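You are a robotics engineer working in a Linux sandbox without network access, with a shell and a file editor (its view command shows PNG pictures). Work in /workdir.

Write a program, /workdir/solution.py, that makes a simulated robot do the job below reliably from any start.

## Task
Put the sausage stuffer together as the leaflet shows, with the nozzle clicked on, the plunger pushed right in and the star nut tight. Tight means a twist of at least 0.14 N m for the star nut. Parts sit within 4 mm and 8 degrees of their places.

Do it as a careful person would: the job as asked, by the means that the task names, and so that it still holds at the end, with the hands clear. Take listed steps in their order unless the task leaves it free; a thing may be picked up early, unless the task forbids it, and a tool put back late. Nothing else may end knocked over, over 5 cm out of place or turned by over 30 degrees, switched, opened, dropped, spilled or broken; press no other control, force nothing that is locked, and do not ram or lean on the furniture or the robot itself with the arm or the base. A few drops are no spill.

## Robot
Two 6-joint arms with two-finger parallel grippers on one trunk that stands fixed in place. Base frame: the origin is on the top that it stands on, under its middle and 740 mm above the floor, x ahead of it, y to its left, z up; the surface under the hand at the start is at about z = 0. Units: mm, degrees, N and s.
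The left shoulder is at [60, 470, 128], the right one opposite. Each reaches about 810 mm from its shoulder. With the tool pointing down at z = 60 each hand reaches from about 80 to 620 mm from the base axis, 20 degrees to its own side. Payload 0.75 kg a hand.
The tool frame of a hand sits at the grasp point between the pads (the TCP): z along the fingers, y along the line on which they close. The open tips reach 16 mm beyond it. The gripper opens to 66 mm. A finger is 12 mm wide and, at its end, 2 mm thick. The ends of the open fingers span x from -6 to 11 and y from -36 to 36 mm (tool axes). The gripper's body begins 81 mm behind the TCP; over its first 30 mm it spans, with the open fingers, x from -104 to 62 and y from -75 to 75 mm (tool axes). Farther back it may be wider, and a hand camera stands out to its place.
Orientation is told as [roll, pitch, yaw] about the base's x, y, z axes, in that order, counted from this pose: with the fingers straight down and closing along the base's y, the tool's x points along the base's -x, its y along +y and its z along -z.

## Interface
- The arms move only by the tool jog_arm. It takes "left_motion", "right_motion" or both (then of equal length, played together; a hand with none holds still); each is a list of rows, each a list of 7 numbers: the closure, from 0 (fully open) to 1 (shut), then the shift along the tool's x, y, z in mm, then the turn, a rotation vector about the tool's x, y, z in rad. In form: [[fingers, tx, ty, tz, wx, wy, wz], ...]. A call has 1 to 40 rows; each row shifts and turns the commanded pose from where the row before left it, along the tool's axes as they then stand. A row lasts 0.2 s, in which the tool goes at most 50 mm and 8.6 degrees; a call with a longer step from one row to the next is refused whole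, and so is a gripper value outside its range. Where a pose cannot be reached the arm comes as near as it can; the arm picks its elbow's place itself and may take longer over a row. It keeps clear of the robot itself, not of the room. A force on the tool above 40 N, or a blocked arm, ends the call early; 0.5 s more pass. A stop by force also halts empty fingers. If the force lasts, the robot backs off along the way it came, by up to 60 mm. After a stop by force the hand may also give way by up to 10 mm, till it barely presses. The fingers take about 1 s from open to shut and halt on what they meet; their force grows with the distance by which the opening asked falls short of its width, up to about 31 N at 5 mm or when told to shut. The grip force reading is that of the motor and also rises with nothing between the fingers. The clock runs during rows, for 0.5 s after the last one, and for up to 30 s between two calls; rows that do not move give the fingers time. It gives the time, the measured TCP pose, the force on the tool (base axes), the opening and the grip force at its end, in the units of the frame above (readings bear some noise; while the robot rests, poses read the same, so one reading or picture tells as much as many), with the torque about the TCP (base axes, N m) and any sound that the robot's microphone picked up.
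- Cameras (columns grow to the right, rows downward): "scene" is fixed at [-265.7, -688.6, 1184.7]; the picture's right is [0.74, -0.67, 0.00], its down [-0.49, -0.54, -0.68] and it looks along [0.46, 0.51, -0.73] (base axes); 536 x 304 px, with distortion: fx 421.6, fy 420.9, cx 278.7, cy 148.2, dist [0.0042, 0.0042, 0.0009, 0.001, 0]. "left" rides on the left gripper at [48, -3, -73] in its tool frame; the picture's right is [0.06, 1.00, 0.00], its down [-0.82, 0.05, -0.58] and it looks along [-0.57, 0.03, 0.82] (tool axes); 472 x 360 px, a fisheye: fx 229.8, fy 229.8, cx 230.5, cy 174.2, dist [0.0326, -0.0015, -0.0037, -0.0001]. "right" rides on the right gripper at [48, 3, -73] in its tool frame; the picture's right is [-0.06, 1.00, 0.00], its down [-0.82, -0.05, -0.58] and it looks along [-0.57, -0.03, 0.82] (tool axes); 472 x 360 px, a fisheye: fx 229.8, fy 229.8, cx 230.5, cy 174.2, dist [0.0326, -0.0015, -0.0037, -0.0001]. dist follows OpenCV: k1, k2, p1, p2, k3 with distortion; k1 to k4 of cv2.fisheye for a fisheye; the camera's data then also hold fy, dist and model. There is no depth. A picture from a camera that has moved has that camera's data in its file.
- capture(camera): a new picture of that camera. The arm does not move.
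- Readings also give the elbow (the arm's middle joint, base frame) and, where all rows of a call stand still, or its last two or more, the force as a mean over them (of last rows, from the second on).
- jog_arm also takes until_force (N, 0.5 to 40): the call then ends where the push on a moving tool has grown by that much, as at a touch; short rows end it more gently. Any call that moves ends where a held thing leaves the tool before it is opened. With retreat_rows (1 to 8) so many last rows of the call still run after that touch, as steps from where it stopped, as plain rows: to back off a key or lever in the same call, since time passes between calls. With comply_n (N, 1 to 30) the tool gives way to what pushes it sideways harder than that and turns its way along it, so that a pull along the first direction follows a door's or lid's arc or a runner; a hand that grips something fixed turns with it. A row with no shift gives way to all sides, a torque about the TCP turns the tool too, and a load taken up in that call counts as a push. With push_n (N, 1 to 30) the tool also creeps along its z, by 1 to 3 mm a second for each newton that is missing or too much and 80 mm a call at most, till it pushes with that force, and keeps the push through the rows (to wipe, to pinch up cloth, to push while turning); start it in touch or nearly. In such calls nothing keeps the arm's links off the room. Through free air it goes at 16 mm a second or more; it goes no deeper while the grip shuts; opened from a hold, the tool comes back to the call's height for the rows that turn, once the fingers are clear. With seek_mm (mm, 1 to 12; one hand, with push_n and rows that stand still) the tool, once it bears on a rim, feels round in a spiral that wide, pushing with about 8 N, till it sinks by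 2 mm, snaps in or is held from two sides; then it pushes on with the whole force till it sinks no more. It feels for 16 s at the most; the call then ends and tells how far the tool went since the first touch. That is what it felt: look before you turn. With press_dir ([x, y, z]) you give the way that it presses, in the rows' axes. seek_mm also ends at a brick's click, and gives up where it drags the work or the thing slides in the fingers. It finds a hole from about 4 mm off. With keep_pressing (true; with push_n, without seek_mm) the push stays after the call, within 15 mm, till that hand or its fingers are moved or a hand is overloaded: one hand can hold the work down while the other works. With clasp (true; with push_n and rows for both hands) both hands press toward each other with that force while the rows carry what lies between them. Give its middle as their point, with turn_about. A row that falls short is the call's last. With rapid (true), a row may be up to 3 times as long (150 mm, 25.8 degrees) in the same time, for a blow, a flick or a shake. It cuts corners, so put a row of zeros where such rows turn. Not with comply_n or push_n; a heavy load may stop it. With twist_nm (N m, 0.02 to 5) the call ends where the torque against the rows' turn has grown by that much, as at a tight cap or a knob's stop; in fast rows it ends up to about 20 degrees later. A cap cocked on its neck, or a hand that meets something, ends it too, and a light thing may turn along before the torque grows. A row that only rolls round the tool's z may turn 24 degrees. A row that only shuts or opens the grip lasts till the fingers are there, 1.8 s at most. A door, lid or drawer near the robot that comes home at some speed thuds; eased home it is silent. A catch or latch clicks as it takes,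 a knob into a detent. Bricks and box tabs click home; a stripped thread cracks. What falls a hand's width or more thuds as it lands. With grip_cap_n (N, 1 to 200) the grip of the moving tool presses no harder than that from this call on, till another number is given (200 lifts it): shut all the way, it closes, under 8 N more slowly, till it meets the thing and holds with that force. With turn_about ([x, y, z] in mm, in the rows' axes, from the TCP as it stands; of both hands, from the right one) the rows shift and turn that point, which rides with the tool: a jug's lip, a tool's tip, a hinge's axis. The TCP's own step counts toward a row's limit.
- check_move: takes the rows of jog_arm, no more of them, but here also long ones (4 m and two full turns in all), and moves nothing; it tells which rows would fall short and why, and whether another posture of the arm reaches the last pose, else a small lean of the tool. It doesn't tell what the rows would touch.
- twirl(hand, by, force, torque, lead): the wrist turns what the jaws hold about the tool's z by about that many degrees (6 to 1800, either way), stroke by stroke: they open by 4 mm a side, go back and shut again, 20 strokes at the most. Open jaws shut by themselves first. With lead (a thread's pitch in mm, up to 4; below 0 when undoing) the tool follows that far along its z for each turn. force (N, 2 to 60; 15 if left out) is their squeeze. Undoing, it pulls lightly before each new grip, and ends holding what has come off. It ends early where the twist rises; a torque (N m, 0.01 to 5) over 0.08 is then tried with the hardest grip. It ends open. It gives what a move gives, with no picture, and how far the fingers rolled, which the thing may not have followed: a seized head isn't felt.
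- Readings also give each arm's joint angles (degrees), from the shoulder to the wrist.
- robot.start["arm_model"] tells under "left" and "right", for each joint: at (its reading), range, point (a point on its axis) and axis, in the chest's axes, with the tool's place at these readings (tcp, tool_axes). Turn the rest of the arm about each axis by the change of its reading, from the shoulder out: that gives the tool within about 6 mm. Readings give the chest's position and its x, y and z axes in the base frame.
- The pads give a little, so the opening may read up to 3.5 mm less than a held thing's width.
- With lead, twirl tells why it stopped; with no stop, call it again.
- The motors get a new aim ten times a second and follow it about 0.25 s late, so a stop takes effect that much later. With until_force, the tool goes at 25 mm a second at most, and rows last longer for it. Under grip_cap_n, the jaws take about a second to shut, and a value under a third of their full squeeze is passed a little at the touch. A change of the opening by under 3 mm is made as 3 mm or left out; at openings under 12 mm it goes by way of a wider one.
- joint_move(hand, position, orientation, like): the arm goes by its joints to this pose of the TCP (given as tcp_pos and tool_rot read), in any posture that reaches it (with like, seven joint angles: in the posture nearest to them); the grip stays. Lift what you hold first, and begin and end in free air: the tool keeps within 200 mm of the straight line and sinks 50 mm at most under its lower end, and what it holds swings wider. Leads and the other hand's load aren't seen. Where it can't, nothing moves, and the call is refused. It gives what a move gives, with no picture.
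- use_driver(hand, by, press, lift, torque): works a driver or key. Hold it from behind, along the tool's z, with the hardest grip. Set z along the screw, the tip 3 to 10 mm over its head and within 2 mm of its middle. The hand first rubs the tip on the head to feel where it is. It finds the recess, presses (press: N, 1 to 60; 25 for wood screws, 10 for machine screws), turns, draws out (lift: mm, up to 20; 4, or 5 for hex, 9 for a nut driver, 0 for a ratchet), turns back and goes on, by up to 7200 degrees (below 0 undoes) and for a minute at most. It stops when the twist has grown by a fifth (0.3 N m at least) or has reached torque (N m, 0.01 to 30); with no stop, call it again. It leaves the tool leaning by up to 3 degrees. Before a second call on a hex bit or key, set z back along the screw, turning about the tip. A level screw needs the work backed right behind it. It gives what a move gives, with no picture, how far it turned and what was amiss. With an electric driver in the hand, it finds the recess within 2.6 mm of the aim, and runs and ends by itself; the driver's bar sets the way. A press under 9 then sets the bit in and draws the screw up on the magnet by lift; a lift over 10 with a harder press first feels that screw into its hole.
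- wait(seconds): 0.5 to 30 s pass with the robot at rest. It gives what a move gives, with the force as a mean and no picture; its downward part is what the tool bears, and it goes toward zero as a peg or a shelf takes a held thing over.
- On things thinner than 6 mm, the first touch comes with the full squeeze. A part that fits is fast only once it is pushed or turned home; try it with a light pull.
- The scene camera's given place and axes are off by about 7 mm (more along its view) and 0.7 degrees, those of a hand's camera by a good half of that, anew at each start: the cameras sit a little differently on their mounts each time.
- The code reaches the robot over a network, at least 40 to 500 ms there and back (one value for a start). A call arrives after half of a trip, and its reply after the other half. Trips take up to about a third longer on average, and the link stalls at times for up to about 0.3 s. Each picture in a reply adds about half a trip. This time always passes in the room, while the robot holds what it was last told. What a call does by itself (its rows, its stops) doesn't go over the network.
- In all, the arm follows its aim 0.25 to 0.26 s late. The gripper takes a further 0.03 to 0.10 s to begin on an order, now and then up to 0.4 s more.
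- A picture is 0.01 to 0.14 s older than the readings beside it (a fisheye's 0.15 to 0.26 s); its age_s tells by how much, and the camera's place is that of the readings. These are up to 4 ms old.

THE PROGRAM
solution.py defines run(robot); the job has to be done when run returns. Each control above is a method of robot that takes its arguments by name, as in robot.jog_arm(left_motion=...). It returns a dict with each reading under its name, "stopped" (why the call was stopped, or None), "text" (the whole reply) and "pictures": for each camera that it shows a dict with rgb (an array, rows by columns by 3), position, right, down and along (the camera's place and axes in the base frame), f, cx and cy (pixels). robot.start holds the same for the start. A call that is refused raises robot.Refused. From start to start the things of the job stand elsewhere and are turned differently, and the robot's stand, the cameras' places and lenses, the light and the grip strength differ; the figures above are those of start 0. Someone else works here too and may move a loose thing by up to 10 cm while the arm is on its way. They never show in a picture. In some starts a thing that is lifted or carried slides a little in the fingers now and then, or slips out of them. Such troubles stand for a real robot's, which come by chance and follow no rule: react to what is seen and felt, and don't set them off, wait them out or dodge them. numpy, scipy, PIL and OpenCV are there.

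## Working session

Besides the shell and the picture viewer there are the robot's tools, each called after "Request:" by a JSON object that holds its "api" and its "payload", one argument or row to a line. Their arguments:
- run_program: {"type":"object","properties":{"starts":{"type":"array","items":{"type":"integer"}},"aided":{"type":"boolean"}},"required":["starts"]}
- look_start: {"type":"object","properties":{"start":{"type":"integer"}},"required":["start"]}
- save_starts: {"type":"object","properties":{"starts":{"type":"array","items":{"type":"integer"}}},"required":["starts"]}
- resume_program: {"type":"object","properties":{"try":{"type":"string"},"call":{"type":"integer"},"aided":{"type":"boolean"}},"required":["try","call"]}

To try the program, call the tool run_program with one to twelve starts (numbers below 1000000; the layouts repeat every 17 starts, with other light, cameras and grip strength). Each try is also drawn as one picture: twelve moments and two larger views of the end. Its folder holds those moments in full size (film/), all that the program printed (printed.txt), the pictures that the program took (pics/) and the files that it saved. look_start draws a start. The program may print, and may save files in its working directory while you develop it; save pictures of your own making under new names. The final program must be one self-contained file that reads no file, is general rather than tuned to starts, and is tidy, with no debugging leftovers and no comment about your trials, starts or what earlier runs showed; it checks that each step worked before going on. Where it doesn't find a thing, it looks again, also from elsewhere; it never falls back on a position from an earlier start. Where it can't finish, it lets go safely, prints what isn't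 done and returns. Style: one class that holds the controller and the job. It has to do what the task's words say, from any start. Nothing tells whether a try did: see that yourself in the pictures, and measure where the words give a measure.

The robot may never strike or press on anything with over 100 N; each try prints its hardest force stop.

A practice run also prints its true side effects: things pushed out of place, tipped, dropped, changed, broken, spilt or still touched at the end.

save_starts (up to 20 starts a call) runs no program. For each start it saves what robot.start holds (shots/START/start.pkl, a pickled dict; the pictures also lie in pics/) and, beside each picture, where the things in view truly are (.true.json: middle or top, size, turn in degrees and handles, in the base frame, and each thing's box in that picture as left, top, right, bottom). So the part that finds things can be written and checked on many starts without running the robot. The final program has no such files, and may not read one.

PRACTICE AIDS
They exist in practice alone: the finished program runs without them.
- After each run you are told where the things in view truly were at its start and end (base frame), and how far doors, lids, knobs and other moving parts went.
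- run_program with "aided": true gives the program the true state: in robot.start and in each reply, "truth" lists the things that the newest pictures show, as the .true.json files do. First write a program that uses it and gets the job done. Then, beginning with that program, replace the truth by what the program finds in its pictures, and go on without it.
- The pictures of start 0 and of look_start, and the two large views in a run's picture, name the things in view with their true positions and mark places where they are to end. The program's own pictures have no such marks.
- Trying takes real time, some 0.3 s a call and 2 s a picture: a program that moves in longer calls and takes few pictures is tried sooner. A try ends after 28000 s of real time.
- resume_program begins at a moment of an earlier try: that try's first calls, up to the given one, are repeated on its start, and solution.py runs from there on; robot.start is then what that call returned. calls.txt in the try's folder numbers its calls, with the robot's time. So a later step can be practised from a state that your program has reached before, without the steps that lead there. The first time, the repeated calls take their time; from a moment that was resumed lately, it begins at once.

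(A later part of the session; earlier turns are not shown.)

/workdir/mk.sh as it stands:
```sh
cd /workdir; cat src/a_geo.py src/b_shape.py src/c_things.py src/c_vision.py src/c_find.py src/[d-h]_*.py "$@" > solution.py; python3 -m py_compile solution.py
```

View /workdir/runs/050_start63/film.png

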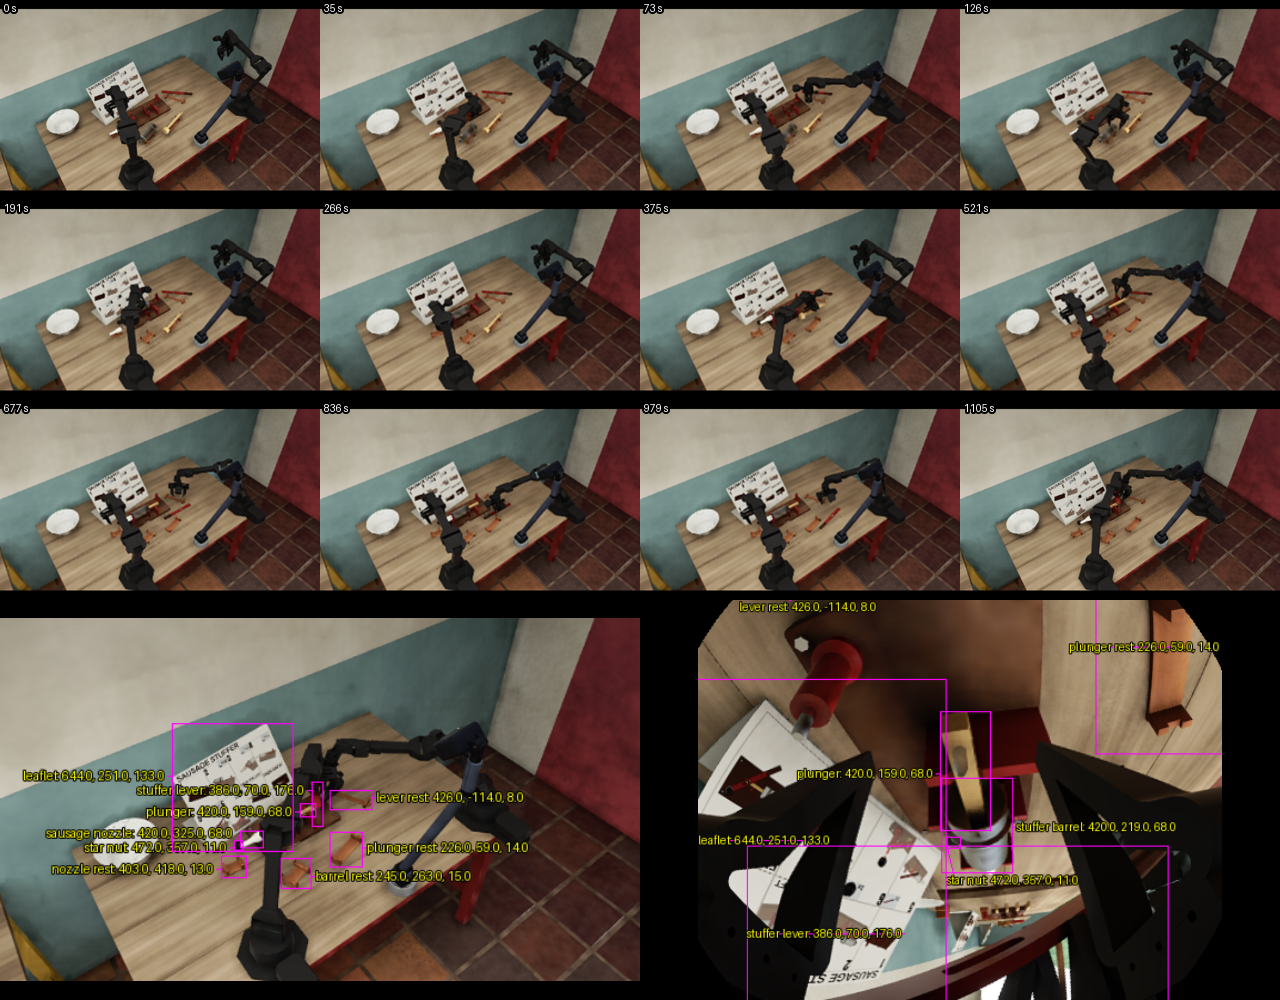

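```bash
cd /workdir && cp solution.py tmp/solution_050.py && cat src/g_hand.py
```

```text
    def survey(self):
        """Looks over the table for all parts, so that the hands keep clear of them."""
        views = []
        for hand, spot in LOOKOUTS:
            self.park(OTHER[hand])
            views.append(self.look(hand, (*spot, 0), 330, slant=20))
        for name, part in PARTS.items():
            found = search(name, part.heights, views, self.hiders())
            if found:
                self.places[name] = found.pose
                self.note(name, found.pose[:3, 3], heading(found.pose[:, 0]), found.support)

    def locate(self, name):
        """Searches for a loose part, first where it was last, till it shows in the middle of a picture."""
        hint, heights = self.places.pop(name, None), PARTS[name].heights
        lookouts = [(hand, spot + self.chance.uniform(-70, 70, 2)) for hand, spot in 2 * LOOKOUTS]
        if hint is not None:
            lookouts.sort(key=lambda lookout: np.linalg.norm(lookout[1] - hint[:2, 3]))
            heights += (hint[2, 3],) * int(hint[2, 3] > heights[-1] + 10)
        for count in range(2 * len(lookouts)):
            if hint is None and not lookouts:
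                break
            hand, spot = lookouts.pop(0) if hint is None else ("left" if hint[1, 3] > 0 else "right", hint[:2, 3])
            way = np.r_[spot, 0] - SHOULDER[hand]
            if hint is not None and PARTS[name].sides == 1:    # a long part fits between the fingers lengthwise
                way = hint[:3, 0] * np.sign(hint[:3, 0] @ way)
            swing, slant = min(count, 3) * self.chance.uniform(-10, 10), 15
            if hint is not None and name == "lever" and count > 1:    # on its edge it hardly shows from above
                swing, slant = self.chance.choice((-60, 60)), 40
            self.park(OTHER[hand])
            view = self.look(hand, (*spot, 0), 300, heading(way) + swing, slant)
            found = search(name, heights, [view], self.hiders())
            hint = found.pose if found else None
            if found: self.note("located", view, found, name)  # self.note(
            if found and np.linalg.norm(hint[:2, 3] - spot) < 40:
                self.places[name], self.wood = hint, top_view([view], "wood", 4, [])
                return
        raise Setback(f"the {name} was not found")

    def orient(self, *hands):
        """Measures these hands against the base, and what they hold against them. Gives the views."""
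        views = []
        for hand in hands:
            view = self.snap(hand)
            model = view.pose
            view.slack = view.slack + spread(1.5, 0.4)
            if self.sight_base(view, learn=False):
                self.arms[hand].bias = view.pose @ inv(model)
                self.note("bias", dd(inv(self.tool(hand)) @ self.arms[hand].bias @ self.tool(hand)))
            views.append(view)
        if self.arms[hands[0]].load:
            self.gauge(hands[0], views)
        return views

    def measure(self, name, views, doubt):
        """Measures a part that stands near its known place, and tells whether it was there."""
        found = match(SHAPES[name], self.places[name], views, self.hiders(name) + self.loads(), doubt)
        self.note("part", views, found, name, dd(inv(self.seat(name)) @ found.pose))
        if found.support > 0.5 and found.weight > 15:
            self.places[name] = found.pose
        return found.support > 0.5 and found.weight > 15

    # ------------------------------------------------------------ taking and holding

    def fingers(self, hand, width):
        """Opens or shuts the grip to this width."""
        arm = self.arms[hand]
        arm.closure = 1 - width / OPENING
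        self.reading = self.robot.jog_arm(**{hand + "_motion": [[arm.closure, 0, 0, 0, 0, 0, 0]] * 3})

    def holds(self, name, hand, goals=()):
        """The tool's poses on a part with which a hand can bring it to these poses, the best first."""
        part, options = PARTS[name], []
        facings = [part.facing] if goals or part.sides > 1 else [0, 180]
        for spot, facing, lean in itertools.product(part.spots, facings, range(-10, 41, 5)):
            hold = holding(spot, facing, lean, part.depth)
            cost = abs(spot - part.spots[0]) / 30 + ((lean - part.lean) / 15) ** 2
            options.append(Record(hold=hold, cost=cost + max((self.strain(hand, goal @ hold) for goal in goals), default=0)))
        return sorted((option for option in options if option.cost < np.inf), key=lambda option: option.cost)

    def grips(self, name, hand, place, holds, rolls=(0,)):
        """The ways in which a hand reaches a part at this place with these holds, the best first.

        `take` is the tool's pose on the lying part; it differs from `hold` by a turn that the part's symmetry allows.
        """
        part, plans = PARTS[name], []
        for option, roll, side in itertools.product(holds, rolls, range(part.sides)):
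            take = turn(Z, 360 * side / part.sides) @ turn(X, roll) @ option.hold
            cost = option.cost + (roll / (15 if part.round else 4)) ** 2 + max(self.strain(hand, shift(z=z) @ place @ take) for z in (0, 60))
            if cost < np.inf:
                plans.append(Record(cost=cost, hold=option.hold, take=take, tool=place @ take))
        return sorted(plans, key=lambda plan: plan.cost)

    def first_clear(self, name, hand, plans, least, later=()):
        """The first of these grips that leaves the hand so many mm of room, and more toward the `later` things; or None."""
        gape = PARTS[name].gape
        return next((plan for plan in plans if apart(hand_shapes(plan.tool, gape), later) > least + 12
                     and self.clearance(hand, plan.tool, gape, name, -least - 4) > least), None)

    def plan_grip(self, name, hand, holds, later=()):
        """The best way to take a part from where it lies with one of these holds, or None."""
        part, place = PARTS[name], self.places[name]
        plans = self.grips(name, hand, place, holds, range(-30, 31, 5) if part.round else range(-20, 21, 5))
        feet = [TIP + (x, side * y, 0) for x in (-8, 0, 8) for y in np.linspace(part.width / 2 + 4, part.gape / 2 + 6, 3) for side in (1, -1)]
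        for plan in plans if place[2, 3] - part.depth < 16 else ():
            plan.cost += 20 * plan_at(self.wood, apply(plan.tool, feet)).mean()
        plans = sorted(plans, key=lambda plan: plan.cost + self.wary * self.chance.uniform(0, 2))[:80]
        return self.first_clear(name, hand, plans[:30], 6, later) or self.first_clear(name, hand, plans, -4, later)

    def spot(self, name, hand, doubt):
        """Measures a lying part again from where the hand stands, and makes sure that it shows no better elsewhere."""
        view, hiders = self.snap(hand), self.hiders(name)
        found = recognise(name, self.places[name], view, hiders, doubt)
        self.note("spot", view, found, name)
        rival = PARTS[name].sides == 1 and found.support < 0.8 and search(name, [found.pose[2, 3]], [view], hiders)
        outdone = rival and rival.support > found.support + 0.08 and np.linalg.norm((rival.pose - found.pose)[:3, 3]) > 10
        sunken = apply(found.pose, SHAPES[name].skin)[:, 2].min() < -8
        fallen = name in TOPPLERS and tilt_of(found.pose) > FALLEN    # it is seen from the side, in the hand's shadow
        if outdone or sunken or found.weight < 12 or found.support + 0.4 * found.likeness < (0.65 if fallen else 0.82):
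            raise Setback(f"the {name} has moved")
        self.places[name] = found.pose

    def hover(self, name, hand, tool):
        """Brings the open hand over the pose in which it is to take a part, and measures the part from there."""
        self.park(OTHER[hand])
        self.fingers(hand, OPENING)
        self.travel(hand, raised(hand, tool, self.places[name][2, 3] + 85))
        self.spot(name, hand, spread((6, 5, 5), (0.1 if PARTS[name].round else 3, 2, 3)))

    def grasp(self, name, hand, take, gape, width):
        """Lowers the hovering hand to a pose in the part's axes, watching the part, and shuts it on that width."""
        self.fingers(hand, gape)
        for height in (38, 4):
            tool = self.places[name] @ take
            goal = shift(*height * unit(Z - tool[2, 1] * tool[:3, 1])) @ tool    # the way down lies midway between the fingers
            self.glide(hand, goal, speed=15)
            self.settle(hand, goal, TIP, (1.0, 1.5))
            self.spot(name, hand, spread(2, (0.1 if PARTS[name].round else 1.5, 1, 1.5)))
        self.arms[hand].touching = True
        self.settle(hand, self.places[name] @ take, TIP, (1.2, 0.8), tries=6)
        if apply(self.tool(hand), TIP)[2] > apply(self.places[name] @ take, TIP)[2] + 4:
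            raise Setback(f"the fingers land on something by the {name}")
        self.fingers(hand, 0)
        self.note("shut", self.reading[hand + "_grip_width"], self.reading[hand + "_finger_force"], dd(inv(self.places[name] @ take) @ self.tool(hand)))
        if abs(self.reading[hand + "_grip_width"] - width) > 5:
            raise Setback(f"the {name} is not between the fingers")

    def take_up(self, name, hand, pose, height):
        """Lifts the part that the hand has shut on, and that lies in this pose."""
        arm, here = self.arms[hand], self.tool(hand)
        if arm.source is None or pose[2, 3] < BORE_Z - 10:    # what comes off the base is not to be laid back there
            arm.source = here
        del self.places[name]
        arm.load, arm.grip, arm.touching = name, inv(here) @ pose, False
        arm.grip[1, 3] = 0
        self.glide(hand, shift(z=height) @ here, speed=15)

    def pick(self, name, hand, plan, holds):
        """Takes a part and lifts it. The plan is made anew, with one of these holds, once the hand has seen it closely."""
        self.note("plan", plan.cost, dd(plan.hold), dd(plan.take))
        self.hover(name, hand, plan.tool)
        first, plan = plan, self.plan_grip(name, hand, holds) or plan
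        if angle(first.tool[:3, 1], plan.tool[:3, 1]) > 45:
            self.hover(name, hand, plan.tool)
        self.note("replan", plan.cost, dd(plan.hold), dd(plan.take))
        self.grasp(name, hand, plan.take, PARTS[name].gape, PARTS[name].width)
        self.take_up(name, hand, self.places[name] @ plan.take @ inv(plan.hold), 60)
        self.gauge(hand, [self.snap(hand)])

    def gripping(self, hand):
        return abs(self.reading[hand + "_grip_width"] - PARTS[self.arms[hand].load].width) < 5

    def gauge(self, hand, views):
        """Measures how the held part sits in the fingers."""
        arm = self.arms[hand]
        part, pose = PARTS[arm.load], self.tool(hand) @ arm.grip
        if not self.gripping(hand):
            raise Setback(f"the {arm.load} has slipped out")
        if len(views) == 1:
            views[0].slack = np.zeros((6, 6))
        slip = spread((2.5, 1, 2.5), (0.1 if part.round else 1, 3, 1 if part.sides == 1 else 6))
        found = match(SHAPES[arm.load], pose, views, self.hiders(), slip)
        self.note("gauge", views, found, arm.load, self.reading[hand + "_grip_width"], dd(inv(pose) @ found.pose))
        if found.support < 0.7:
            farther = match(SHAPES[arm.load], pose, views, self.hiders(), 9 * slip)
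            self.note("gauge9", views, farther, arm.load, self.reading[hand + "_grip_width"], dd(inv(pose) @ farther.pose))
            found = farther if farther.support > found.support + 0.06 else found
        if found.support < part.shows:
            raise Setback(f"the {arm.load} does not show in the fingers")
        arm.grip = inv(self.tool(hand)) @ found.pose

    def held(self, hand, seat):
        """The held part's pose in the axes of a seat."""
        return inv(seat) @ self.tool(hand) @ self.arms[hand].grip

    def bring(self, hand, goal, point=(0, 0, 0), within=(0.7, 1.5)):
        """Brings a point of the held part to where it is in this pose."""
        grip = self.arms[hand].grip
        if np.linalg.norm(apply(self.held(hand, goal), point) - point) > 5:
            self.glide(hand, goal @ inv(grip), speed=10)
        self.settle(hand, goal @ inv(grip), apply(grip, point), within)
        self.note("bring", dd(self.held(hand, goal)), apply(self.held(hand, goal), point) - point, self.reading[hand + "_force"])

    def release(self, hand, width=None):
        """Lets go of the held part and draws the hand up from it."""
        arm, here = self.arms[hand], self.tool(hand)
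        name, arm.load = arm.load, None
        self.places[name] = here @ arm.grip
        self.press(hand, here, TIP, np.zeros(3))
        self.fingers(hand, width or PARTS[name].gape)
        if abs(here[2, 1]) > 0.3:    # one finger lies under the part
            self.glide(hand, here @ shift(z=-25), speed=8)
        self.withdraw(hand)

    def withdraw(self, hand):
        """Draws a hand straight up into free air, where it opens if it is empty."""
        arm, here = self.arms[hand], self.tool(hand)
        arm.touching, arm.way_out = False, None
        self.glide(hand, raised(hand, here, min(here[2, 3] + 70, 170)), speed=12)
        if not arm.load:
            self.fingers(hand, OPENING)

    def bare_poses(self, name, hands):
        """Poses for a part on the bare table, with their margins: between the arms for two hands, else on the hand's own side."""
        part, views, poses = PARTS[name], [], []
        middle = np.array([290, 320 * np.mean([SIDE[hand] for hand in hands]), 0])
        for hand, ahead in zip(hands, (-40, 40)):
            self.park(OTHER[hand])
            views.append(self.look(hand, middle + ahead * X, 380, slant=20))
        self.wood = np.maximum(self.wood, top_view(views, "wood", 4, []))
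        bare = cv2.morphologyEx(np.uint8(top_view(views, "table", 0, self.hiders(name)) > 0.4), cv2.MORPH_CLOSE, np.ones((3, 3)))
        room = cv2.distanceTransform(bare, cv2.DIST_L2, 3) * CELL
        for x, y in middle[:2] + list(itertools.product(range(-165, 166, 15), range(-150, 151, 15))):
            for yaw in range(0, 360 // part.sides, 15) if plan_at(room, (x, y))[0] > 30 else ():
                pose = shift(x, y, -SHAPES[name].skin[:, 2].min()) @ turn(Z, yaw)
                poses.append((pose, min(plan_at(room, apply(pose, SHAPES[name].skin[::3])).min(), plan_at(room, (x, y))[0] - 25)))
        return [(pose, margin) for pose, margin in poses if margin > 5]

    def free_spot(self, name, giver, gives, taker, takes, later=()):
        """The giver's grip on a part at a free spot, where the taker can have it with one of its holds."""
        poses, options = self.bare_poses(name, (giver, taker)), []
        for k in self.chance.permutation(len(poses))[:2400 // PARTS[name].sides]:
            pose, margin = poses[k]
            given = self.grips(name, giver, pose, gives)
            taken = given and self.grips(name, taker, pose, takes)
            if taken:
                options.append((40 / margin + given[0].cost + taken[0].cost, given[:15], taken[:15]))
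        for least in (9, 0):
            for _, given, taken in sorted(options, key=lambda option: option[0])[:120]:
                plan = self.first_clear(name, giver, given, least)
                if plan and self.first_clear(name, taker, taken, least, later):
                    self.note("relay", _, least, dd(plan.tool @ inv(plan.hold)), dd(plan.hold))
                    return plan
        raise Setback(f"there is no room to lay the {name} down")

    def tilts(self, name, hand, level, facing):
        """The tool's poses, by their tilt about the x of a level frame, in which a hand can hold a fallen part there."""
        poses = {}
        for tilt in range(-45, 46, 5):
            pose = level @ turn(X, tilt) @ holding(0, facing, 0, 3)
            wrist = apply(pose, WRIST.skin[::5])
            if (max(self.strain(hand, shift(z=z) @ pose) for z in (0, 60)) < 6
                    and (wrist[:, 2] > np.where(plan_at(self.wood, wrist) > 0.5, REST_HEIGHT, 8)).all()
                    and self.clearance(hand, pose, TOPPLERS[name].gape, name, -8) > 6):
                poses[tilt] = pose
        return poses

    def roll_back(self, name):
        """Takes a fallen part and rolls it toward the right way up. Where there is too little room, it goes to a free spot."""
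        part, place = TOPPLERS[name], self.places[name]
        fall = tilt_of(place)
        level = shift(*apply(place, part.point)) @ turn(Z, heading(np.cross(Z, place[:3, 2]) if fall < 160 else place[:3, 0]))
        starts, hand, facing = max(((self.tilts(name, hand, level, facing), hand, facing) for hand in SIDE for facing in part.facings),
                                   key=lambda option: len(option[0]))
        ends, cramped = starts, not starts or max(starts) - min(starts) < min(fall - 15, 60)
        self.note("roll", hand, facing, list(starts))
        if cramped and name == "plunger":    # it cannot be carried by its head, but its rod is square
            self.places[name] = min((place @ turn(X, roll) for roll in (0, 90, -90)), key=tilt_of)
            heads = [Record(hold=holding(part.point[0], facing, 0, 3), cost=0.0) for facing in part.facings]
            return self.move_aside(name, "right", heads)
        if not starts:
            raise Setback(f"the {name} has fallen out of reach")
        if cramped:    # a hand tilts best sideways, at half its reach
            spots = [pose[:3, 3] for pose, _ in sorted(self.bare_poses(name, (hand,)), key=lambda spot: -spot[1])[::4]]
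            levels = [shift(*spot[:2], level[2, 3]) @ turn(Z, heading(spot - SHOULDER[hand]) + yaw) for spot in spots for yaw in (0, 180)
                      if 310 < np.linalg.norm((spot - SHOULDER[hand])[:2]) < 460]
            ends = max([starts, *(self.tilts(name, hand, level, facing) for level in levels[:30])], key=len)
        start, end = starts[max(starts)], ends[min(ends, key=lambda tilt: abs(fall + tilt - max(starts)))]
        end = shift(z=max(0, -apply(end @ inv(start) @ place, SHAPES[name].skin)[:, 2].min())) @ end
        self.note("rolling", max(starts), list(ends), end[:3, 3])
        self.hover(name, hand, start)
        self.grasp(name, hand, inv(place) @ start, part.gape, part.width)
        self.take_up(name, hand, self.places[name], 14)
        if ends is not starts:
            self.travel(hand, shift(z=50) @ end)
        self.glide(hand, shift(z=14) @ end, speed=15, point=TIP)
        self.sink(hand, TIP, apply(end, TIP)[2] - 1, 2)
        self.release(hand, part.gape)

    def attitude(self, name):
        """Looks at a lying part closely from several sides, and gives its fit."""
        place, hiders = self.places[name], self.hiders(name)
        middle, hand = place[:3, 3], "left" if place[1, 3] > 0 else "right"
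        outward = middle - SHOULDER[hand]
        along = heading(place[:3, 0] * np.sign(place[:3, 0] @ outward))
        if name == "plunger":
            views = [self.look(hand, apply(place, PIN), 170, along + swing, 25) for swing in (-20, 20)]
        elif name == "lever":
            views = [self.look(hand, middle, 210, along + swing, 45) for swing in (-50, 50)]
        else:
            views = [self.look(hand, middle, 150, heading(outward) + swing, slant) for swing, slant in ((-45, 45), (0, 10), (45, 45))]
        found = {"plunger": plunger_attitude, "lever": lever_attitude, "nut": nut_attitude}[name](place, views, hiders)
        self.note("attitude", views, Record(**{"weight": 0, **vars(found)}), name, tilt_of(found.pose))
        return found

    def find(self, name):
        """Finds a loose part. The lever may lean, and after a setback any part may have fallen over; then it is set right."""
        for _ in range(6):
            self.locate(name)
            if not (name == "lever" or self.wary and name in TOPPLERS) or self.places[name][2, 3] > BORE_Z:
                return
            found = self.attitude(name)
            if found.support < TOPPLERS[name].shows:
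                del self.places[name]
                continue
            self.places[name] = found.pose
            if tilt_of(found.pose) < FALLEN:
                return
            self.roll_back(name)
        raise Setback(f"the {name} does not lie the right way up")

    def fetch(self, name, hand, goals):
        """Gets a part into a hand, so that it can bring it to these poses; if need be, the other hand passes it on."""
        arm, other, holds = self.arms[hand], OTHER[hand], self.holds(name, hand, goals)
        if not holds:
            raise Setback(f"the place of the {name} is out of reach")
        if arm.load:
            self.park(other)
            self.gauge(hand, [self.snap(hand)])
            if max(self.strain(hand, goal @ inv(arm.grip)) for goal in goals) < np.inf:
                return
        self.empty_hands()
        for _ in range(3):
            self.find(name)
            plan = self.plan_grip(name, hand, holds)
            if plan and (plan.cost < holds[0].cost + 10 or not self.plan_grip(name, other, self.holds(name, other))):
                return self.pick(name, hand, plan, holds)
            self.pass_on(name, other, hand, holds)
        raise Setback(f"the {name} cannot be passed on")

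    def pass_on(self, name, hand, taker, holds, later=()):
        """Lays a part on a free spot of the table, where the taker can have it with one of these holds."""
        arm = self.arms[hand]
        plans = filter(None, (self.plan_grip(name, hand, [option]) for option in self.holds(name, hand)))
        plans = sorted(plans, key=lambda plan: plan.cost)[:10]
        if not plans:
            raise Setback(f"the {name} lies out of reach")
        spot = self.free_spot(name, hand, plans, taker, holds[:8], later)
        plan, pose = next(plan for plan in plans if plan.hold is spot.hold), spot.tool @ inv(spot.hold)
        self.pick(name, hand, plan, [plan])
        self.travel(hand, shift(z=65) @ pose @ inv(arm.grip))
        self.orient(hand)
        self.lay_down(hand, pose @ inv(arm.grip))

    def move_aside(self, name, hand, holds, later=()):
        """Moves a part to a free spot on this hand's side; from beyond its reach, the other hand brings it halfway."""
        if self.plan_grip(name, hand, self.holds(name, hand)):
            self.pass_on(name, hand, hand, holds, later)
        else:
            self.pass_on(name, OTHER[hand], hand, self.holds(name, hand))

    def lay_down(self, hand, tool):
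        """Lowers the held part on the table, where it lies when the tool is at this pose, and lets it go."""
        arm = self.arms[hand]
        pose = tool @ arm.grip
        self.bring(hand, shift(z=45) @ pose, within=(3, 4))
        self.bring(hand, shift(z=7) @ pose, within=(3, 3))
        self.sink(hand, arm.grip[:3, 3], pose[2, 3] - 2, 2)
        self.note("laid", dd(self.held(hand, pose)))
        self.release(hand)

    def empty_hands(self):
        """Lays what the hands hold back where it was taken from."""
        for hand, arm in self.arms.items():
            if arm.load:
                self.park(OTHER[hand])
                self.travel(hand, raised(hand, arm.source, arm.source[2, 3] + 65))
                self.lay_down(hand, arm.source)
```

```bash
cd /workdir && cat src/d_arm.py src/e_motion.py
```

```text
# ---------------------------------------------------------------- the arms

SIDE = {"left": 1, "right": -1}
OTHER = {"left": "right", "right": "left"}
SHOULDER = {"left": np.array([60.0, 470, 128]), "right": np.array([60.0, -470, 128])}
LINKS = (((0, 0, 0), Z), ((0, 0, 0), Y), ((60, 0, 300), Y), ((0, 0, 200), Z), ((0, 0, 100), Y), ((0, 0, 199.7), Z))
JOINT_RANGE = np.array([[-60, -60, 22, -120, 12, -165], [79, 66, 143, 120, 122, 165]])
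JOINT_PLAY = np.array([0.12, 0.55, 0.28, 0.12, 0.12, 0.12])    # how far friction holds a joint behind its aim
STIFFNESS = np.array([1300, 4500, 4500, 1000, 2700, 170])    # N mm for each degree behind the aim
OPENING = 66.0
SWING = 40.0    # how far the hand turns to either side in a stroke on the nut
ATTEMPTS = 7
TIP = np.array([4.0, 0.0, 16.0])    # the middle of the fingers' ends, in tool axes
# The calibration's numbers: each arm's joint offsets and camera mount, then the base's pose.
UNCALIBRATED = np.diag(np.r_[np.tile(np.r_[np.radians([1.5, 0.7, 0.8, 2.5, 2, 2]) ** 2, np.diag(spread(0.7, 0.35))], 2),
                             np.diag(spread((300, 300, 0.5), (0.1, 0.1, 30)))])
WOBBLE = spread(0.7, 0.2)    # what the calibration leaves unexplained in a camera's pose
LOOKOUTS = (("right", (220, -90)), ("right", (460, -270)), ("left", (470, 340)), ("left", (230, 400)), ("left", (180, 180)))
HAND_CAMERA = shift(48, 0, -73) @ turn(Y, -35)


def chain(hand, joints):
    """The tool's pose at these joint angles, and the twist (per rad) of each joint."""
    pose, twists = frame(origin=SHOULDER[hand]), []
    for (offset, axis), value in zip(LINKS, joints):
        axis = -SIDE[hand] * axis if axis[2] else axis
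        pose = pose @ shift(*offset) @ turn(axis, value)
        axis = pose[:3, :3] @ axis
        twists.append(np.r_[np.cross(pose[:3, 3], axis), axis])
    return pose, np.array(twists).T


def joints_for(hand, pose):
    """The joint angles, elbow up, that bring the tool to this pose or as near as they can."""
    upper, fore, crank = np.hypot(60, 300), 300.0, np.arctan2(60, 300)
    wrist = apply(pose, (0, 0, -199.7)) - SHOULDER[hand]
    bend = np.arccos(np.clip((wrist @ wrist - upper ** 2 - fore ** 2) / (2 * upper * fore), -1, 1))
    lean = np.arctan2(np.hypot(*wrist[:2]), wrist[2]) - np.arctan2(fore * np.sin(bend), upper + fore * np.cos(bend))
    waist = np.arctan2(wrist[1], wrist[0])
    rest = (turn(Z, np.degrees(waist)) @ turn(Y, np.degrees(lean + bend)))[:3, :3].T @ pose[:3, :3]
    sign = -SIDE[hand]
    return np.degrees([sign * waist, lean - crank, bend + crank, sign * np.arctan2(rest[1, 2], rest[0, 2]),
                       np.arccos(np.clip(rest[2, 2], -1, 1)), sign * np.arctan2(rest[2, 1], -rest[2, 0])])


def raised(hand, pose, height):
    """The pose lifted to at least this height, and drawn in as far as the arm's reach asks for."""
    inward, pose = unit((SHOULDER[hand] - pose[:3, 3]) * (1, 1, 0)), shift(z=max(0, height - pose[2, 3])) @ pose
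    for _ in range(40):
        if joints_for(hand, pose)[2] > JOINT_RANGE[0, 2] + 2:
            break
        pose = shift(*5 * inward) @ pose
    return pose


def finger_shapes(tool, width):
    return [(FINGERS[side], tool @ shift(y=side * width / 2)) for side in (1, -1)]


def hand_shapes(tool, width):
    return finger_shapes(tool, width) + [(WRIST, tool)]


def upright(origin, yaw=0.0, lean=0.0):
    """A tool pose with the fingers down, facing `yaw`, and leaning them that way by `lean`."""
    return frame(origin=origin) @ turn(Z, yaw) @ turn(Y, 180 - lean)


def holding(spot, yaw, lean, depth):
    """The tool's pose on a part that it takes at this x, with the fingertips so far below the part's middle."""
    beyond = (depth - 4.5 * abs(np.sin(np.radians(lean)))) / np.cos(np.radians(lean))
    return upright((spot, 0, 0), yaw, lean) @ shift(-TIP[0], 0, beyond - TIP[2])


def looking_at(target, distance, yaw, slant, roll=0.0):
    """The tool pose whose camera sees the target from that far, `slant` off the vertical."""
    return upright(target, yaw, slant) @ turn(Z, roll) @ shift(z=-distance) @ inv(HAND_CAMERA)


# ---------------------------------------------------------------- the controller and the job

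class Setback(Exception):
    """Something went wrong that another attempt may mend."""


class Assembler:
    """Drives both arms, keeps track of the things on the table and does the job."""

    def __init__(self, robot):
        self.robot = robot
        self.reading = robot.start
        self.arms = {hand: Record(closure=0.0, lag=np.zeros(6), offsets=np.zeros(6), seats=[], mount=np.eye(4),
                                  bias=np.eye(4), load=None, grip=None, source=None, touching=False, way_out=None)
                     for hand in SIDE}
        self.sightings = []
        self.doubt = UNCALIBRATED
        self.places = {}
        self.clicked = False
        self.wary = False    # after a setback, things get a closer look
        self.chance = np.random.default_rng(0)    # varies the viewpoints, so that a second search sees something new
        self.wood = np.zeros(TABLE.shape[:2], np.float32)

    # ------------------------------------------------------------ moving

    def joints(self, hand):
        rotation = Rotation.from_euler("xyz", self.reading[hand + "_tool_rot"], degrees=True).as_matrix()
        return joints_for(hand, frame(rotation, self.reading[hand + "_tcp_pos"]) @ turn(Y, 180))

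    def tool(self, hand):
        """Where the tool truly is, as far as the calibration knows."""
        arm = self.arms[hand]
        return arm.bias @ chain(hand, self.joints(hand) + arm.offsets)[0]

    def joints_at(self, hand, pose):
        """What the joints read when the tool truly is at this pose."""
        arm = self.arms[hand]
        return joints_for(hand, inv(arm.bias) @ pose) - arm.offsets

    def strain(self, hand, pose):
        """How ill a tool pose suits the arm: near a joint's limit or full stretch it moves less well."""
        joints = joints_for(hand, pose) - self.arms[hand].offsets
        room = min((joints - JOINT_RANGE[0]).min(), (JOINT_RANGE[1] - joints).min())
        return np.inf if room < 3 else (max(0, 12 - room) / 8) ** 2 + (max(0, 70 - joints[2]) / 22) ** 2

    def drive(self, hand, aims):
        """Aims the joints at each of these angles in turn, one row each."""
        arm, start = self.arms[hand], self.joints(hand)
        poses = [chain(hand, aim)[0] for aim in (start + arm.lag, *aims)]
        rows = [[arm.closure, *map(float, untwist(inv(first) @ second))] for first, second in zip(poses, poses[1:])]
        for first in range(0, len(rows), 40):
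            self.reading = self.robot.jog_arm(**{hand + "_motion": rows[first:first + 40]})
            self.clicked = "heard: snap" in self.reading["text"] or self.clicked and "heard: pop" not in self.reading["text"]
            if self.reading["stopped"]:
                break
        stopped = self.reading["stopped"]
        if "out of reach" in self.reading["text"] and abs(aims[-1] - self.joints(hand)).max() > 4:
            stopped = f"the {hand} arm falls short"
        arm.lag = np.zeros(6) if stopped else aims[-1] - self.joints(hand)
        if stopped:
            raise Setback(stopped)
        if not arm.touching:    # in free air, any lag beyond the play is sag, which stays made up for
            arm.lag = np.clip(arm.lag, -JOINT_PLAY, JOINT_PLAY)

    def glide(self, hand, goal, straight=True, speed=30.0, point=(0, 0, 0)):
        """One eased move at up to `speed` mm a row, with the friction taken up; a point of the tool goes straight."""
        arm, here, pivot = self.arms[hand], self.tool(hand), shift(*point)
        start, end = self.joints(hand), self.joints_at(hand, goal)

        def path(shares):
            if straight:
                return np.array([self.joints_at(hand, between(here @ pivot, goal @ pivot, share) @ inv(pivot)) for share in shares])
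            return start + np.outer(shares, end - start)

        poses = [chain(hand, joints)[0] for joints in path(np.linspace(0, 1, 7))]
        steps = np.array([untwist(inv(first) @ second) for first, second in zip(poses, poses[1:])])
        rows = 9.5 * max(np.linalg.norm(steps[:, :3], axis=1).max() / speed,
                         np.linalg.norm(steps[:, 3:], axis=1).max() / np.radians(min(7.0, speed / 3)))
        aims = path(0.5 - 0.5 * np.cos(np.linspace(0, np.pi, int(rows) + 2)))
        lag, lags = arm.lag, []
        for step in np.diff(aims, axis=0):
            wanted = np.where(abs(step) > 0.03, np.sign(step) * JOINT_PLAY, np.clip(lag, -JOINT_PLAY, JOINT_PLAY))
            lag = lag + np.clip(wanted - lag, -1.5, 1.5)
            lags.append(lag)
        self.drive(hand, aims[1:] + lags)

    def settle(self, hand, goal, point=(0, 0, 0), within=(1.0, 1.0), tries=10, spare=0.6):
        """Nudges the joints till a point of the tool is at its goal, within so many mm level and in height.

        The shoulder, which sticks the most, is left alone unless it is off by over `spare` degrees.
        """
        arm = self.arms[hand]
        for _ in range(tries):
            here, joints = self.tool(hand), self.joints(hand)
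            miss = apply(goal, point) - apply(here, point)
            twisted = untwist(goal @ inv(here))[3:]
            if np.hypot(*miss[:2]) < within[0] and abs(miss[2]) < within[1] and np.degrees(np.linalg.norm(twisted)) < 1.2:
                return True
            weights = np.r_[1, 1, within[0] / within[1], 60, 60, 60]
            effect = adjoint(shift(*-apply(here, point))) @ chain(hand, joints)[1] * weights[:, None]
            step = np.degrees(np.linalg.lstsq(effect, np.r_[miss, twisted] * weights, rcond=1e-4)[0])
            if abs(step[1]) < spare:
                step = np.degrees(np.linalg.lstsq(effect * [1, 0, 1, 1, 1, 1], np.r_[miss, twisted] * weights, rcond=1e-4)[0])
            step = np.clip(step, -3, 3)
            lag = np.clip(arm.lag, -JOINT_PLAY, JOINT_PLAY)
            self.drive(hand, [joints + 0.85 * step + np.where(abs(step) > 0.04, 0.4 * lag + 0.6 * np.sign(step) * JOINT_PLAY, lag)])
        return False

    def press(self, hand, pose, point, force):
        """Aims the tool at a pose, and beyond it by as much as makes a point of it push with this force."""
        joints = self.joints_at(hand, pose)
        effect = adjoint(shift(*-apply(pose, point))) @ chain(hand, joints)[1]
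        start, end = self.joints(hand) + self.arms[hand].lag, joints + force @ effect[:3] / STIFFNESS
        self.drive(hand, np.linspace(start, end, int(abs(end - start).max() / 0.7) + 3)[1:])

    def sink(self, hand, point, height, limit=6.0, sideways=(0, 0, 0)):
        """Lowers a point of the tool by the shoulder alone, which keeps it on an almost plumb line.

        Tells whether it got down to the height before it bore on something with about `limit` N.
        """
        arm, here = self.arms[hand], self.tool(hand)
        effect = adjoint(shift(*-apply(here, point))) @ chain(hand, self.joints(hand))[1]
        aim = self.joints(hand) + sideways @ effect[:3] / STIFFNESS
        aim[1] = self.joints(hand)[1] + np.clip(arm.lag[1], 0, JOINT_PLAY[1])
        reach, arm.touching, free_lag = -effect[2, 1], True, JOINT_PLAY[1] + 0.7
        while apply(self.tool(hand), point)[2] > height + 0.3:
            before = self.joints(hand)[1]
            aim[1] += np.degrees(np.clip(apply(self.tool(hand), point)[2] - height, 1.5, 3) / reach)
            self.drive(hand, [aim])
            self.note("  sink", apply(self.tool(hand), point) - apply(here, point), arm.lag[1], self.reading[hand + "_force"])
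            if self.joints(hand)[1] > before + 0.1:
                free_lag = min(free_lag, max(arm.lag[1], JOINT_PLAY[1]))
            if arm.lag[1] > free_lag + limit * reach / STIFFNESS[1]:
                return False
        return True

    def clearance(self, hand, pose, width, but=None, floor=REST_HEIGHT):
        """How far the hand at this pose, opened so wide, and its load stay from the floor, the things and the other hand."""
        arm, other = self.arms[hand], OTHER[hand]
        own = hand_shapes(pose, width) + ([(SHAPES[arm.load], pose @ arm.grip)] if arm.load else [])
        others = [*self.hiders(but), *self.loads(hand), *self.fingers_of(other), (WRIST, self.tool(other)), (TRUNK, np.eye(4))]
        lowest = min(apply(place, np.concatenate(body.corners))[:, 2].min() for body, place in own)
        return min(lowest - floor, apart(own, others))

    def travel(self, hand, goal):
        """Goes to a pose in free air, over the top of whatever is in the way."""
        arm = self.arms[hand]
        arm.bias, arm.touching = np.eye(4), False
        here, width, routes = self.tool(hand), self.reading[hand + "_grip_width"], []
        for height in (0, 140, 180, 220, 260, 300):
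            ends = [raised(hand, pose, height) for pose in (here, goal)]
            clear = min(self.clearance(hand, chain(hand, joints + arm.offsets)[0], width)
                        for joints in np.linspace(*[self.joints_at(hand, end) for end in ends], 14))
            routes.append((min(clear, 20), -height, ends))
            if clear >= 20:
                break
        for stop, straight in zip((*max(routes, key=lambda route: route[:2])[2], goal), (True, False, True)):
            step = untwist(inv(self.tool(hand)) @ stop)
            if np.linalg.norm(step[:3]) > 8 or np.linalg.norm(step[3:]) > 0.05:
                self.glide(hand, stop, straight, 25.0 if arm.load else 40.0)

    def park(self, hand):
        self.travel(hand, upright((300, SIDE[hand] * 440, 260)))
```

```bash
cd /workdir && ls runs/050_start63 && tail -60 runs/050_start63/calls.txt | cut -c1-330
```

```text
calls.txt
film
film.png
pics
printed.txt
solution.py
607 1016.0 s jog_arm
608 1017.0 s jog_arm
609 1018.0 s jog_arm
610 1018.9 s jog_arm
611 1019.9 s jog_arm
612 1020.8 s jog_arm
613 1022.6 s jog_arm
614 1024.7 s jog_arm
615 1026.0 s wait
616 1026.2 s capture
617 1028.4 s jog_arm
618 1037.2 s jog_arm
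619 1039.3 s jog_arm
620 1046.0 s jog_arm
621 1046.9 s jog_arm
622 1048.2 s wait
623 1048.4 s capture
624 1050.0 s jog_arm
625 1053.1 s jog_arm
626 1054.3 s wait
627 1054.6 s capture
628 1057.1 s jog_arm
629 1063.4 s jog_arm
630 1065.8 s jog_arm
631 1066.8 s jog_arm
632 1068.1 s jog_arm
633 1069.1 s jog_arm
634 1070.0 s jog_arm
635 1071.4 s jog_arm
636 1072.3 s jog_arm
637 1073.3 s jog_arm
638 1074.7 s jog_arm
639 1075.6 s jog_arm
640 1076.6 s jog_arm
641 1077.9 s jog_arm
642 1078.9 s jog_arm
643 1079.9 s jog_arm
644 1081.2 s jog_arm
645 1082.2 s jog_arm
646 1083.1 s jog_arm
647 1084.5 s jog_arm
648 1085.5 s jog_arm
649 1086.4 s jog_arm
650 1087.8 s jog_arm
651 1088.7 s jog_arm
652 1089.7 s jog_arm
653 1091.0 s jog_arm
654 1092.0 s jog_arm
655 1093.0 s jog_arm
656 1094.3 s jog_arm
657 1095.3 s jog_arm
658 1096.2 s jog_arm
659 1097.6 s jog_arm
660 1098.5 s jog_arm
661 1099.5 s jog_arm
662 1100.8 s jog_arm
663 1101.8 s jog_arm
664 1102.8 s jog_arm
665 1104.1 s jog_arm
666 1105.1 s jog_arm
```

```bash
cd /workdir && cat src/f_look.py
```

```text
    # ------------------------------------------------------------ looking

    def hiders(self, but=None):
        """The things that stand in known places, as (shape, pose) pairs."""
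        return [(SHAPES[name], pose) for name, pose in self.places.items() if name != but]

    def loads(self, but=None):
        """What the hands hold, as (shape, pose) pairs."""
        return [(SHAPES[arm.load], self.tool(hand) @ arm.grip) for hand, arm in self.arms.items() if arm.load and hand != but]

    def fingers_of(self, hand):
        return finger_shapes(self.tool(hand), self.reading[hand + "_grip_width"])

    def camera_model(self, view):
        """The camera's pose by the calibration, and how the calibration's numbers move it."""
        arm = self.arms[view.hand]
        tool, twists = chain(view.hand, view.joints + arm.offsets)
        seat = twist(np.median(arm.seats, axis=0)) if arm.seats else np.eye(4)
        pose = tool @ inv(seat) @ view.on_hand @ arm.mount
        effect = np.zeros((6, 30))
        first = 0 if view.hand == "left" else 12
        effect[:, first:first + 12] = np.c_[adjoint(inv(pose)) @ twists, np.eye(6)]
        effect[:, 24:] = -adjoint(inv(pose) @ self.places.get("base", np.eye(4)))
        return pose, effect

    def calibrate(self):
        """Fits the joints' offsets, the cameras' mounts and the base's pose to all sightings of the base."""
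        prior = np.linalg.inv(UNCALIBRATED)
        for round_ in range(4):
            base = self.places["base"]
            level = shift(*base[:2, 3], BASE_HEIGHT) @ turn(Z, heading(base[:, 0]))
            state = np.r_[np.concatenate([np.r_[np.radians(arm.offsets), untwist(arm.mount)] for arm in self.arms.values()]),
                          untwist(inv(level) @ base)]
            information, pull = prior.copy(), -prior @ state
            for view in self.sightings:
                pose, effect = self.camera_model(view)
                miss = untwist(inv(pose) @ base @ view.from_base)
                weight = view.certainty / (1 + (round_ > 0) * miss @ view.certainty @ miss / 20)
                information, pull = information + effect.T @ weight @ effect, pull + effect.T @ weight @ miss
            step = np.linalg.solve(information, pull)
            for arm, part in zip(self.arms.values(), step[:24].reshape(2, 12)):
                arm.offsets, arm.mount = arm.offsets + np.degrees(part[:6]), arm.mount @ twist(part[6:])
            self.places["base"] = base @ twist(step[24:])
        self.doubt = np.linalg.inv(information)

    def snap(self, hand):
        """A picture from a hand at rest, with its camera's pose by the calibration.

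        Where the fingertips show in a hand's first pictures tells how its camera is seated.
        """
        arm = self.arms[hand]
        self.reading, arm.bias = self.robot.wait(seconds=0.5), np.eye(4)
        view = make_view(self.robot.capture(camera=hand)["pictures"][hand])
        view.hand, view.joints = hand, self.joints(hand)
        view.on_hand = inv(chain(hand, view.joints)[0]) @ view.read
        if len(arm.seats) < 7 and not arm.load:
            own = Record(**vars(view), pose=view.on_hand, slack=np.zeros((6, 6)))
            found = match(fingertips(self.reading[hand + "_grip_width"]), np.eye(4), [own], [], spread(4, 0.2))
            self.note("fingers", found.support, dd(found.pose))
            arm.seats += [untwist(found.pose)] * int(found.support > 0.7)
        view.pose, effect = self.camera_model(view)
        view.slack = effect @ self.doubt @ effect.T + WOBBLE
        for body, pose in self.fingers_of(hand) + self.fingers_of(OTHER[hand]) + [(GRIPPER_BODY, self.tool(OTHER[hand]))]:
            view.blocked |= cover(view, body, pose, 4)
        return view

    def sight_base(self, view, learn=True):
        """Corrects a view's pose by the base's edges in it, and tells whether they were found."""
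        base, slack = self.places["base"], view.slack
        carry = adjoint(inv(base) @ view.pose)
        view.slack = np.zeros((6, 6))
        found = match(SHAPES["base"], base, [view], self.hiders("base") + self.loads(), carry @ slack @ carry.T * 2)
        view.slack = slack
        self.note('base', view, found)
        if found.support < 0.5 or found.weight < 40:
            return False
        information = carry.T @ found.information @ carry
        view.from_base = inv(found.pose) @ view.pose
        view.certainty = np.linalg.inv(np.eye(6) + information @ WOBBLE) @ information
        view.slack = np.linalg.inv(information + np.linalg.inv(slack)) + spread(0.1, 0.03)
        if learn:
            self.sightings.append(Record(**{key: vars(view)[key] for key in ("hand", "joints", "on_hand", "from_base", "certainty")}))
            self.calibrate()
        view.pose = self.places["base"] @ view.from_base
        return True

    def aim_at(self, hand, target, distance, yaw=None, slant=30.0, roll=0.0):
        """Goes to the reachable, clear pose that comes nearest to the wanted view of a point."""
        target = np.array(target, float)
        yaw = heading(target - SHOULDER[hand]) if yaw is None else yaw
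        if self.wary:
            yaw, distance = yaw + self.chance.uniform(-12, 12), distance * self.chance.uniform(0.92, 1.08)
        options = sorted(itertools.product(range(-180, 180, 15), range(0, 71, 10), (1.0, 1.1, 1.2, 1.35, 1.5, 1.8)),
                         key=lambda o: abs(o[0]) / 40 + abs(o[1] - slant) / 20 + (o[2] - 1) * 5)
        wrist = inv(self.tool(OTHER[hand]))
        for swing, lean, farther in options:
            pose = looking_at(target, distance * farther, yaw + swing, lean, roll)
            in_sight = not hidden(WRIST, (wrist @ pose @ HAND_CAMERA)[:3, 3], apply(wrist, [target]), 0.0)[0]
            if self.strain(hand, pose) < 4 and in_sight and self.clearance(hand, pose, OPENING) > 25:
                self.note("aim", swing, lean, distance * farther)
                return self.travel(hand, pose)
        raise Setback("there is no way to look at a place")

    def look(self, hand, *aim, **more):
        """Goes to see a point (as for `aim_at`), and takes a picture."""
        self.aim_at(hand, *aim, **more)
        view = self.snap(hand)
        if "base" in self.places:
            self.sight_base(view)
        return view

    def find_base(self):
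        """Finds the base and the leaflet, and calibrates each arm by looking at the base from many sides."""
        views = []
        for hand in SIDE:
            self.park(hand)
        for hand, spot, yaw in (("left", (430, 60), -25), ("right", (430, 0), 25), ("left", (450, 220), 0), ("right", (450, -160), 0)):
            view = self.look(hand, (*spot, 0), 370, yaw, 30)
            found = search("base", [BASE_HEIGHT], [view], [])
            if found and found.support > 0.6 and found.weight > 100:
                self.places["base"] = found.pose
                view.slack = WOBBLE
                self.sight_base(view)
                break
            self.park(hand)
        else:
            raise Setback("the base was not found")
        for hand in (hand, OTHER[hand]):
            for along, distance, swing, slant, roll in ((0, 330, 0, 40, 0), (40, 280, -45, 30, 0), (70, 240, 40, 35, 15), (90, 220, 0, 15, -20),
                                                        (60, 240, 10, 55, 20), (70, 220, -25, 45, -25), (50, 250, 60, 20, 0)):
                target = apply(self.places["base"], (-SIDE[hand] * along, -10, 40))
                view = self.look(hand, target, distance, heading(target - SHOULDER[hand]) + SIDE[hand] * (swing + 20), slant, roll)
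                views += [view] * (slant >= 40)    # these show the leaflet
            self.park(hand)
        for pose, _ in candidates(views, "leaflet", 0, self.hiders(), 1):
            self.places["leaflet"] = pose
```

```bash
cd /workdir && cat tmp/x3.py && cat tmp/dbg.py && sh mk.sh tmp/dbg.py tmp/x3.py
```

```text
def script(a): a.run()


import pickle, time as _time, base64, zlib, traceback
np.set_printoptions(suppress=True,linewidth=200,precision=1)
def dd(T): return untwist(T)*[1,1,1,57.3,57.3,57.3]
import builtins
_out=open('dbg.txt','w')
def print(*a,**k): builtins.print(*[round(float(x),2) if isinstance(x,(float,np.floating)) else x for x in a],**k,file=_out); _out.flush()
class Proxy:
    def __init__(s,r): s._r=r; s.n=0; s.start=r.start; s.Refused=r.Refused; s.calls=[]
    def __getattr__(s,k):
        f=getattr(s._r,k)
        def g(**a):
            r=f(**a); s.n+=1
            s.calls.append((s.n,k,a,{q:x for q,x in r.items() if q not in('pictures','truth')}))
            extra=[l for l in r['text'].split('\n') if not l.startswith(('time_s','left_','right_','chest','left joints','right joints'))]
            if (extra and k!='capture') or r['stopped']: print('   [%d] TEXT'%s.n,r['stopped'],extra)
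            return r
        return g
class Dev(Assembler):
    log=[]
    def __init__(s,robot):
        super().__init__(Proxy(robot))
        if 'STATE' in globals():
            st=pickle.loads(zlib.decompress(base64.b64decode(STATE))); s.robot.n=st.pop('n'); vars(s).update(st)
            s.reading=s.robot._r.start
            if 'left_tcp_pos' not in s.reading: s.reading=st['reading']
    def mark(s,tag):
        st={k:v for k,v in vars(s).items() if k not in('robot',)}; st['n']=s.robot.n
        st['reading']={k:x for k,x in s.reading.items() if k not in('pictures','truth')}
        pickle.dump(st,open('state_%s.pkl'%tag,'wb')); print('MARK',tag,'call',s.robot.n,'t=%.0f'%s.reading['time_s'])
    def note(s,tag,view=None,found=None,*more):
        vs=view if isinstance(view,list) and view and isinstance(view[0],Record) else [view] if isinstance(view,Record) and hasattr(view,'lens') else []
        if vs:
            name='base' if tag=='base' else more[0]; view=vs[0]
            for v in vs: v.fits=getattr(v,'fits',[])+[(name,inv(v.pose)@found.pose)]
            if tag=='base': print('  base#%d %s sup %.2f w %d'%(view.n,view.hand,found.support,found.weight),dd(inv(s.places['base'])@found.pose))
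            else: print('  %s#%s s%.2f w%d l%.2f'%(tag,','.join(str(v.n) for v in vs),found.support,found.weight,getattr(found,'likeness',0)),found.pose[:3,3],'ypr %.1f %.1f %.1f'%(heading(found.pose[:,0]),np.degrees(np.arcsin(found.pose[2,0])),np.degrees(np.arcsin(found.pose[2,1]))),*more)
        else: print('%.0fs [%d]'%(s.reading['time_s'],s.robot.n),tag,*[x for x in (view,found,*more) if x is not None])
    def snap(s,hand):
        v=super().snap(hand); v.n=len(s.log); v.reading={k:x for k,x in s.reading.items() if k!='pictures'}; v.places=dict(s.places)
        v.arms=pickle.loads(pickle.dumps(s.arms)); s.log.append(v)
        for o in s.log[:-(17 if "leaflet" not in s.places else 7)]:
            if o.light is not None: o.colour=o.light=o.edge_maps=o.tones=None
        return v
    def dump(s):
        for v in s.log: v.colour=v.light=v.edge_maps=v.tones=None
        pickle.dump(dict(views=s.log,places=s.places,arms=s.arms,calls=s.robot.calls),open('log.pkl','wb'))
def run(robot):
    a=Dev(robot); t=_time.process_time()
    try: script(a)
    except Exception: print(traceback.format_exc()); builtins.print(traceback.format_exc()[-300:])
    finally: a.dump(); print('cpu',_time.process_time()-t,'rss MB',__import__('resource').getrusage(0).ru_maxrss/1024)
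```

Request:
{"api": "run_program", "payload": {
  "starts": [62,63],
  "aided": true
}}

```text
start 62: the program ran to its end; ended at 1692 s after 890 calls; force stops 0; side effects: none; picture: runs/051_start62/film.png
truly, at the start (base frame, mm): stuffer barrel middle [257.0, 228.0, 42.0], turned -30.0 degrees; plunger middle [191.0, -33.0, 33.0], turned -88.0 degrees; stuffer lever middle [496.0, -252.0, 9.0], turned 28.0 degrees; sausage nozzle middle [468.0, 366.0, 30.0], turned -85.0 degrees; star nut middle [496.0, 244.0, 11.0], turned -123.0 degrees; plunger rest middle [191.0, -25.0, 14.0], turned -88.0 degrees; barrel rest middle [255.0, 231.0, 15.0], turned -120.0 degrees; nozzle rest middle [470.0, 361.0, 13.0], turned -65.0 degrees; leaflet middle [655.0, 57.0, 133.0], turned -90.0 degrees; lever rest middle [587.0, -239.0, 8.0], turned 147.0 degrees
truly, at the end (base frame, mm): stuffer barrel middle [420.0, 119.0, 68.0], turned -1.0 degrees; plunger middle [420.0, 58.0, 68.0], turned -90.0 degrees; stuffer lever middle [361.0, 91.0, 53.0], turned 109.0 degrees; sausage nozzle middle [419.0, 225.0, 68.0], turned -127.0 degrees; star nut middle [259.0, -339.0, 11.0], turned 105.0 degrees; nozzle rest middle [470.0, 361.0, 13.0], turned -65.0 degrees; barrel rest middle [255.0, 231.0, 15.0], turned -120.0 degrees; lever rest middle [587.0, -239.0, 8.0], turned 147.0 degrees

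start 63: the program ran to its end; ended at 1429 s after 879 calls; force stops 0; side effects: none; picture: runs/051_start63/film.png
truly, at the start (base frame, mm): stuffer barrel middle [249.0, 262.0, 42.0], turned 19.0 degrees; plunger middle [230.0, 51.0, 33.0], turned -72.0 degrees; stuffer lever middle [469.0, -169.0, 6.0], turned -135.0 degrees; sausage nozzle middle [404.0, 423.0, 30.0], turned -115.0 degrees; star nut middle [472.0, 357.0, 11.0], turned 23.0 degrees; nozzle rest middle [403.0, 418.0, 13.0], turned -95.0 degrees; barrel rest middle [245.0, 263.0, 15.0], turned -71.0 degrees; leaflet middle [644.0, 251.0, 133.0], turned -81.0 degrees; plunger rest middle [228.0, 58.0, 14.0], turned -72.0 degrees
truly, at the end (base frame, mm): stuffer barrel middle [419.0, 219.0, 68.0], turned -1.0 degrees; plunger middle [420.0, 159.0, 68.0], turned -90.0 degrees; stuffer lever middle [401.0, 81.0, 78.0], turned 143.0 degrees; sausage nozzle middle [419.0, 325.0, 68.0], turned -6.0 degrees; star nut middle [490.0, 15.0, 93.0], turned -158.0 degrees; nozzle rest middle [403.0, 418.0, 13.0], turned -95.0 degrees; barrel rest middle [246.0, 263.0, 15.0], turned -71.0 degrees; leaflet middle [644.0, 251.0, 133.0], turned -81.0 degrees; lever rest middle [426.0, -114.0, 8.0], turned -152.0 degrees
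```

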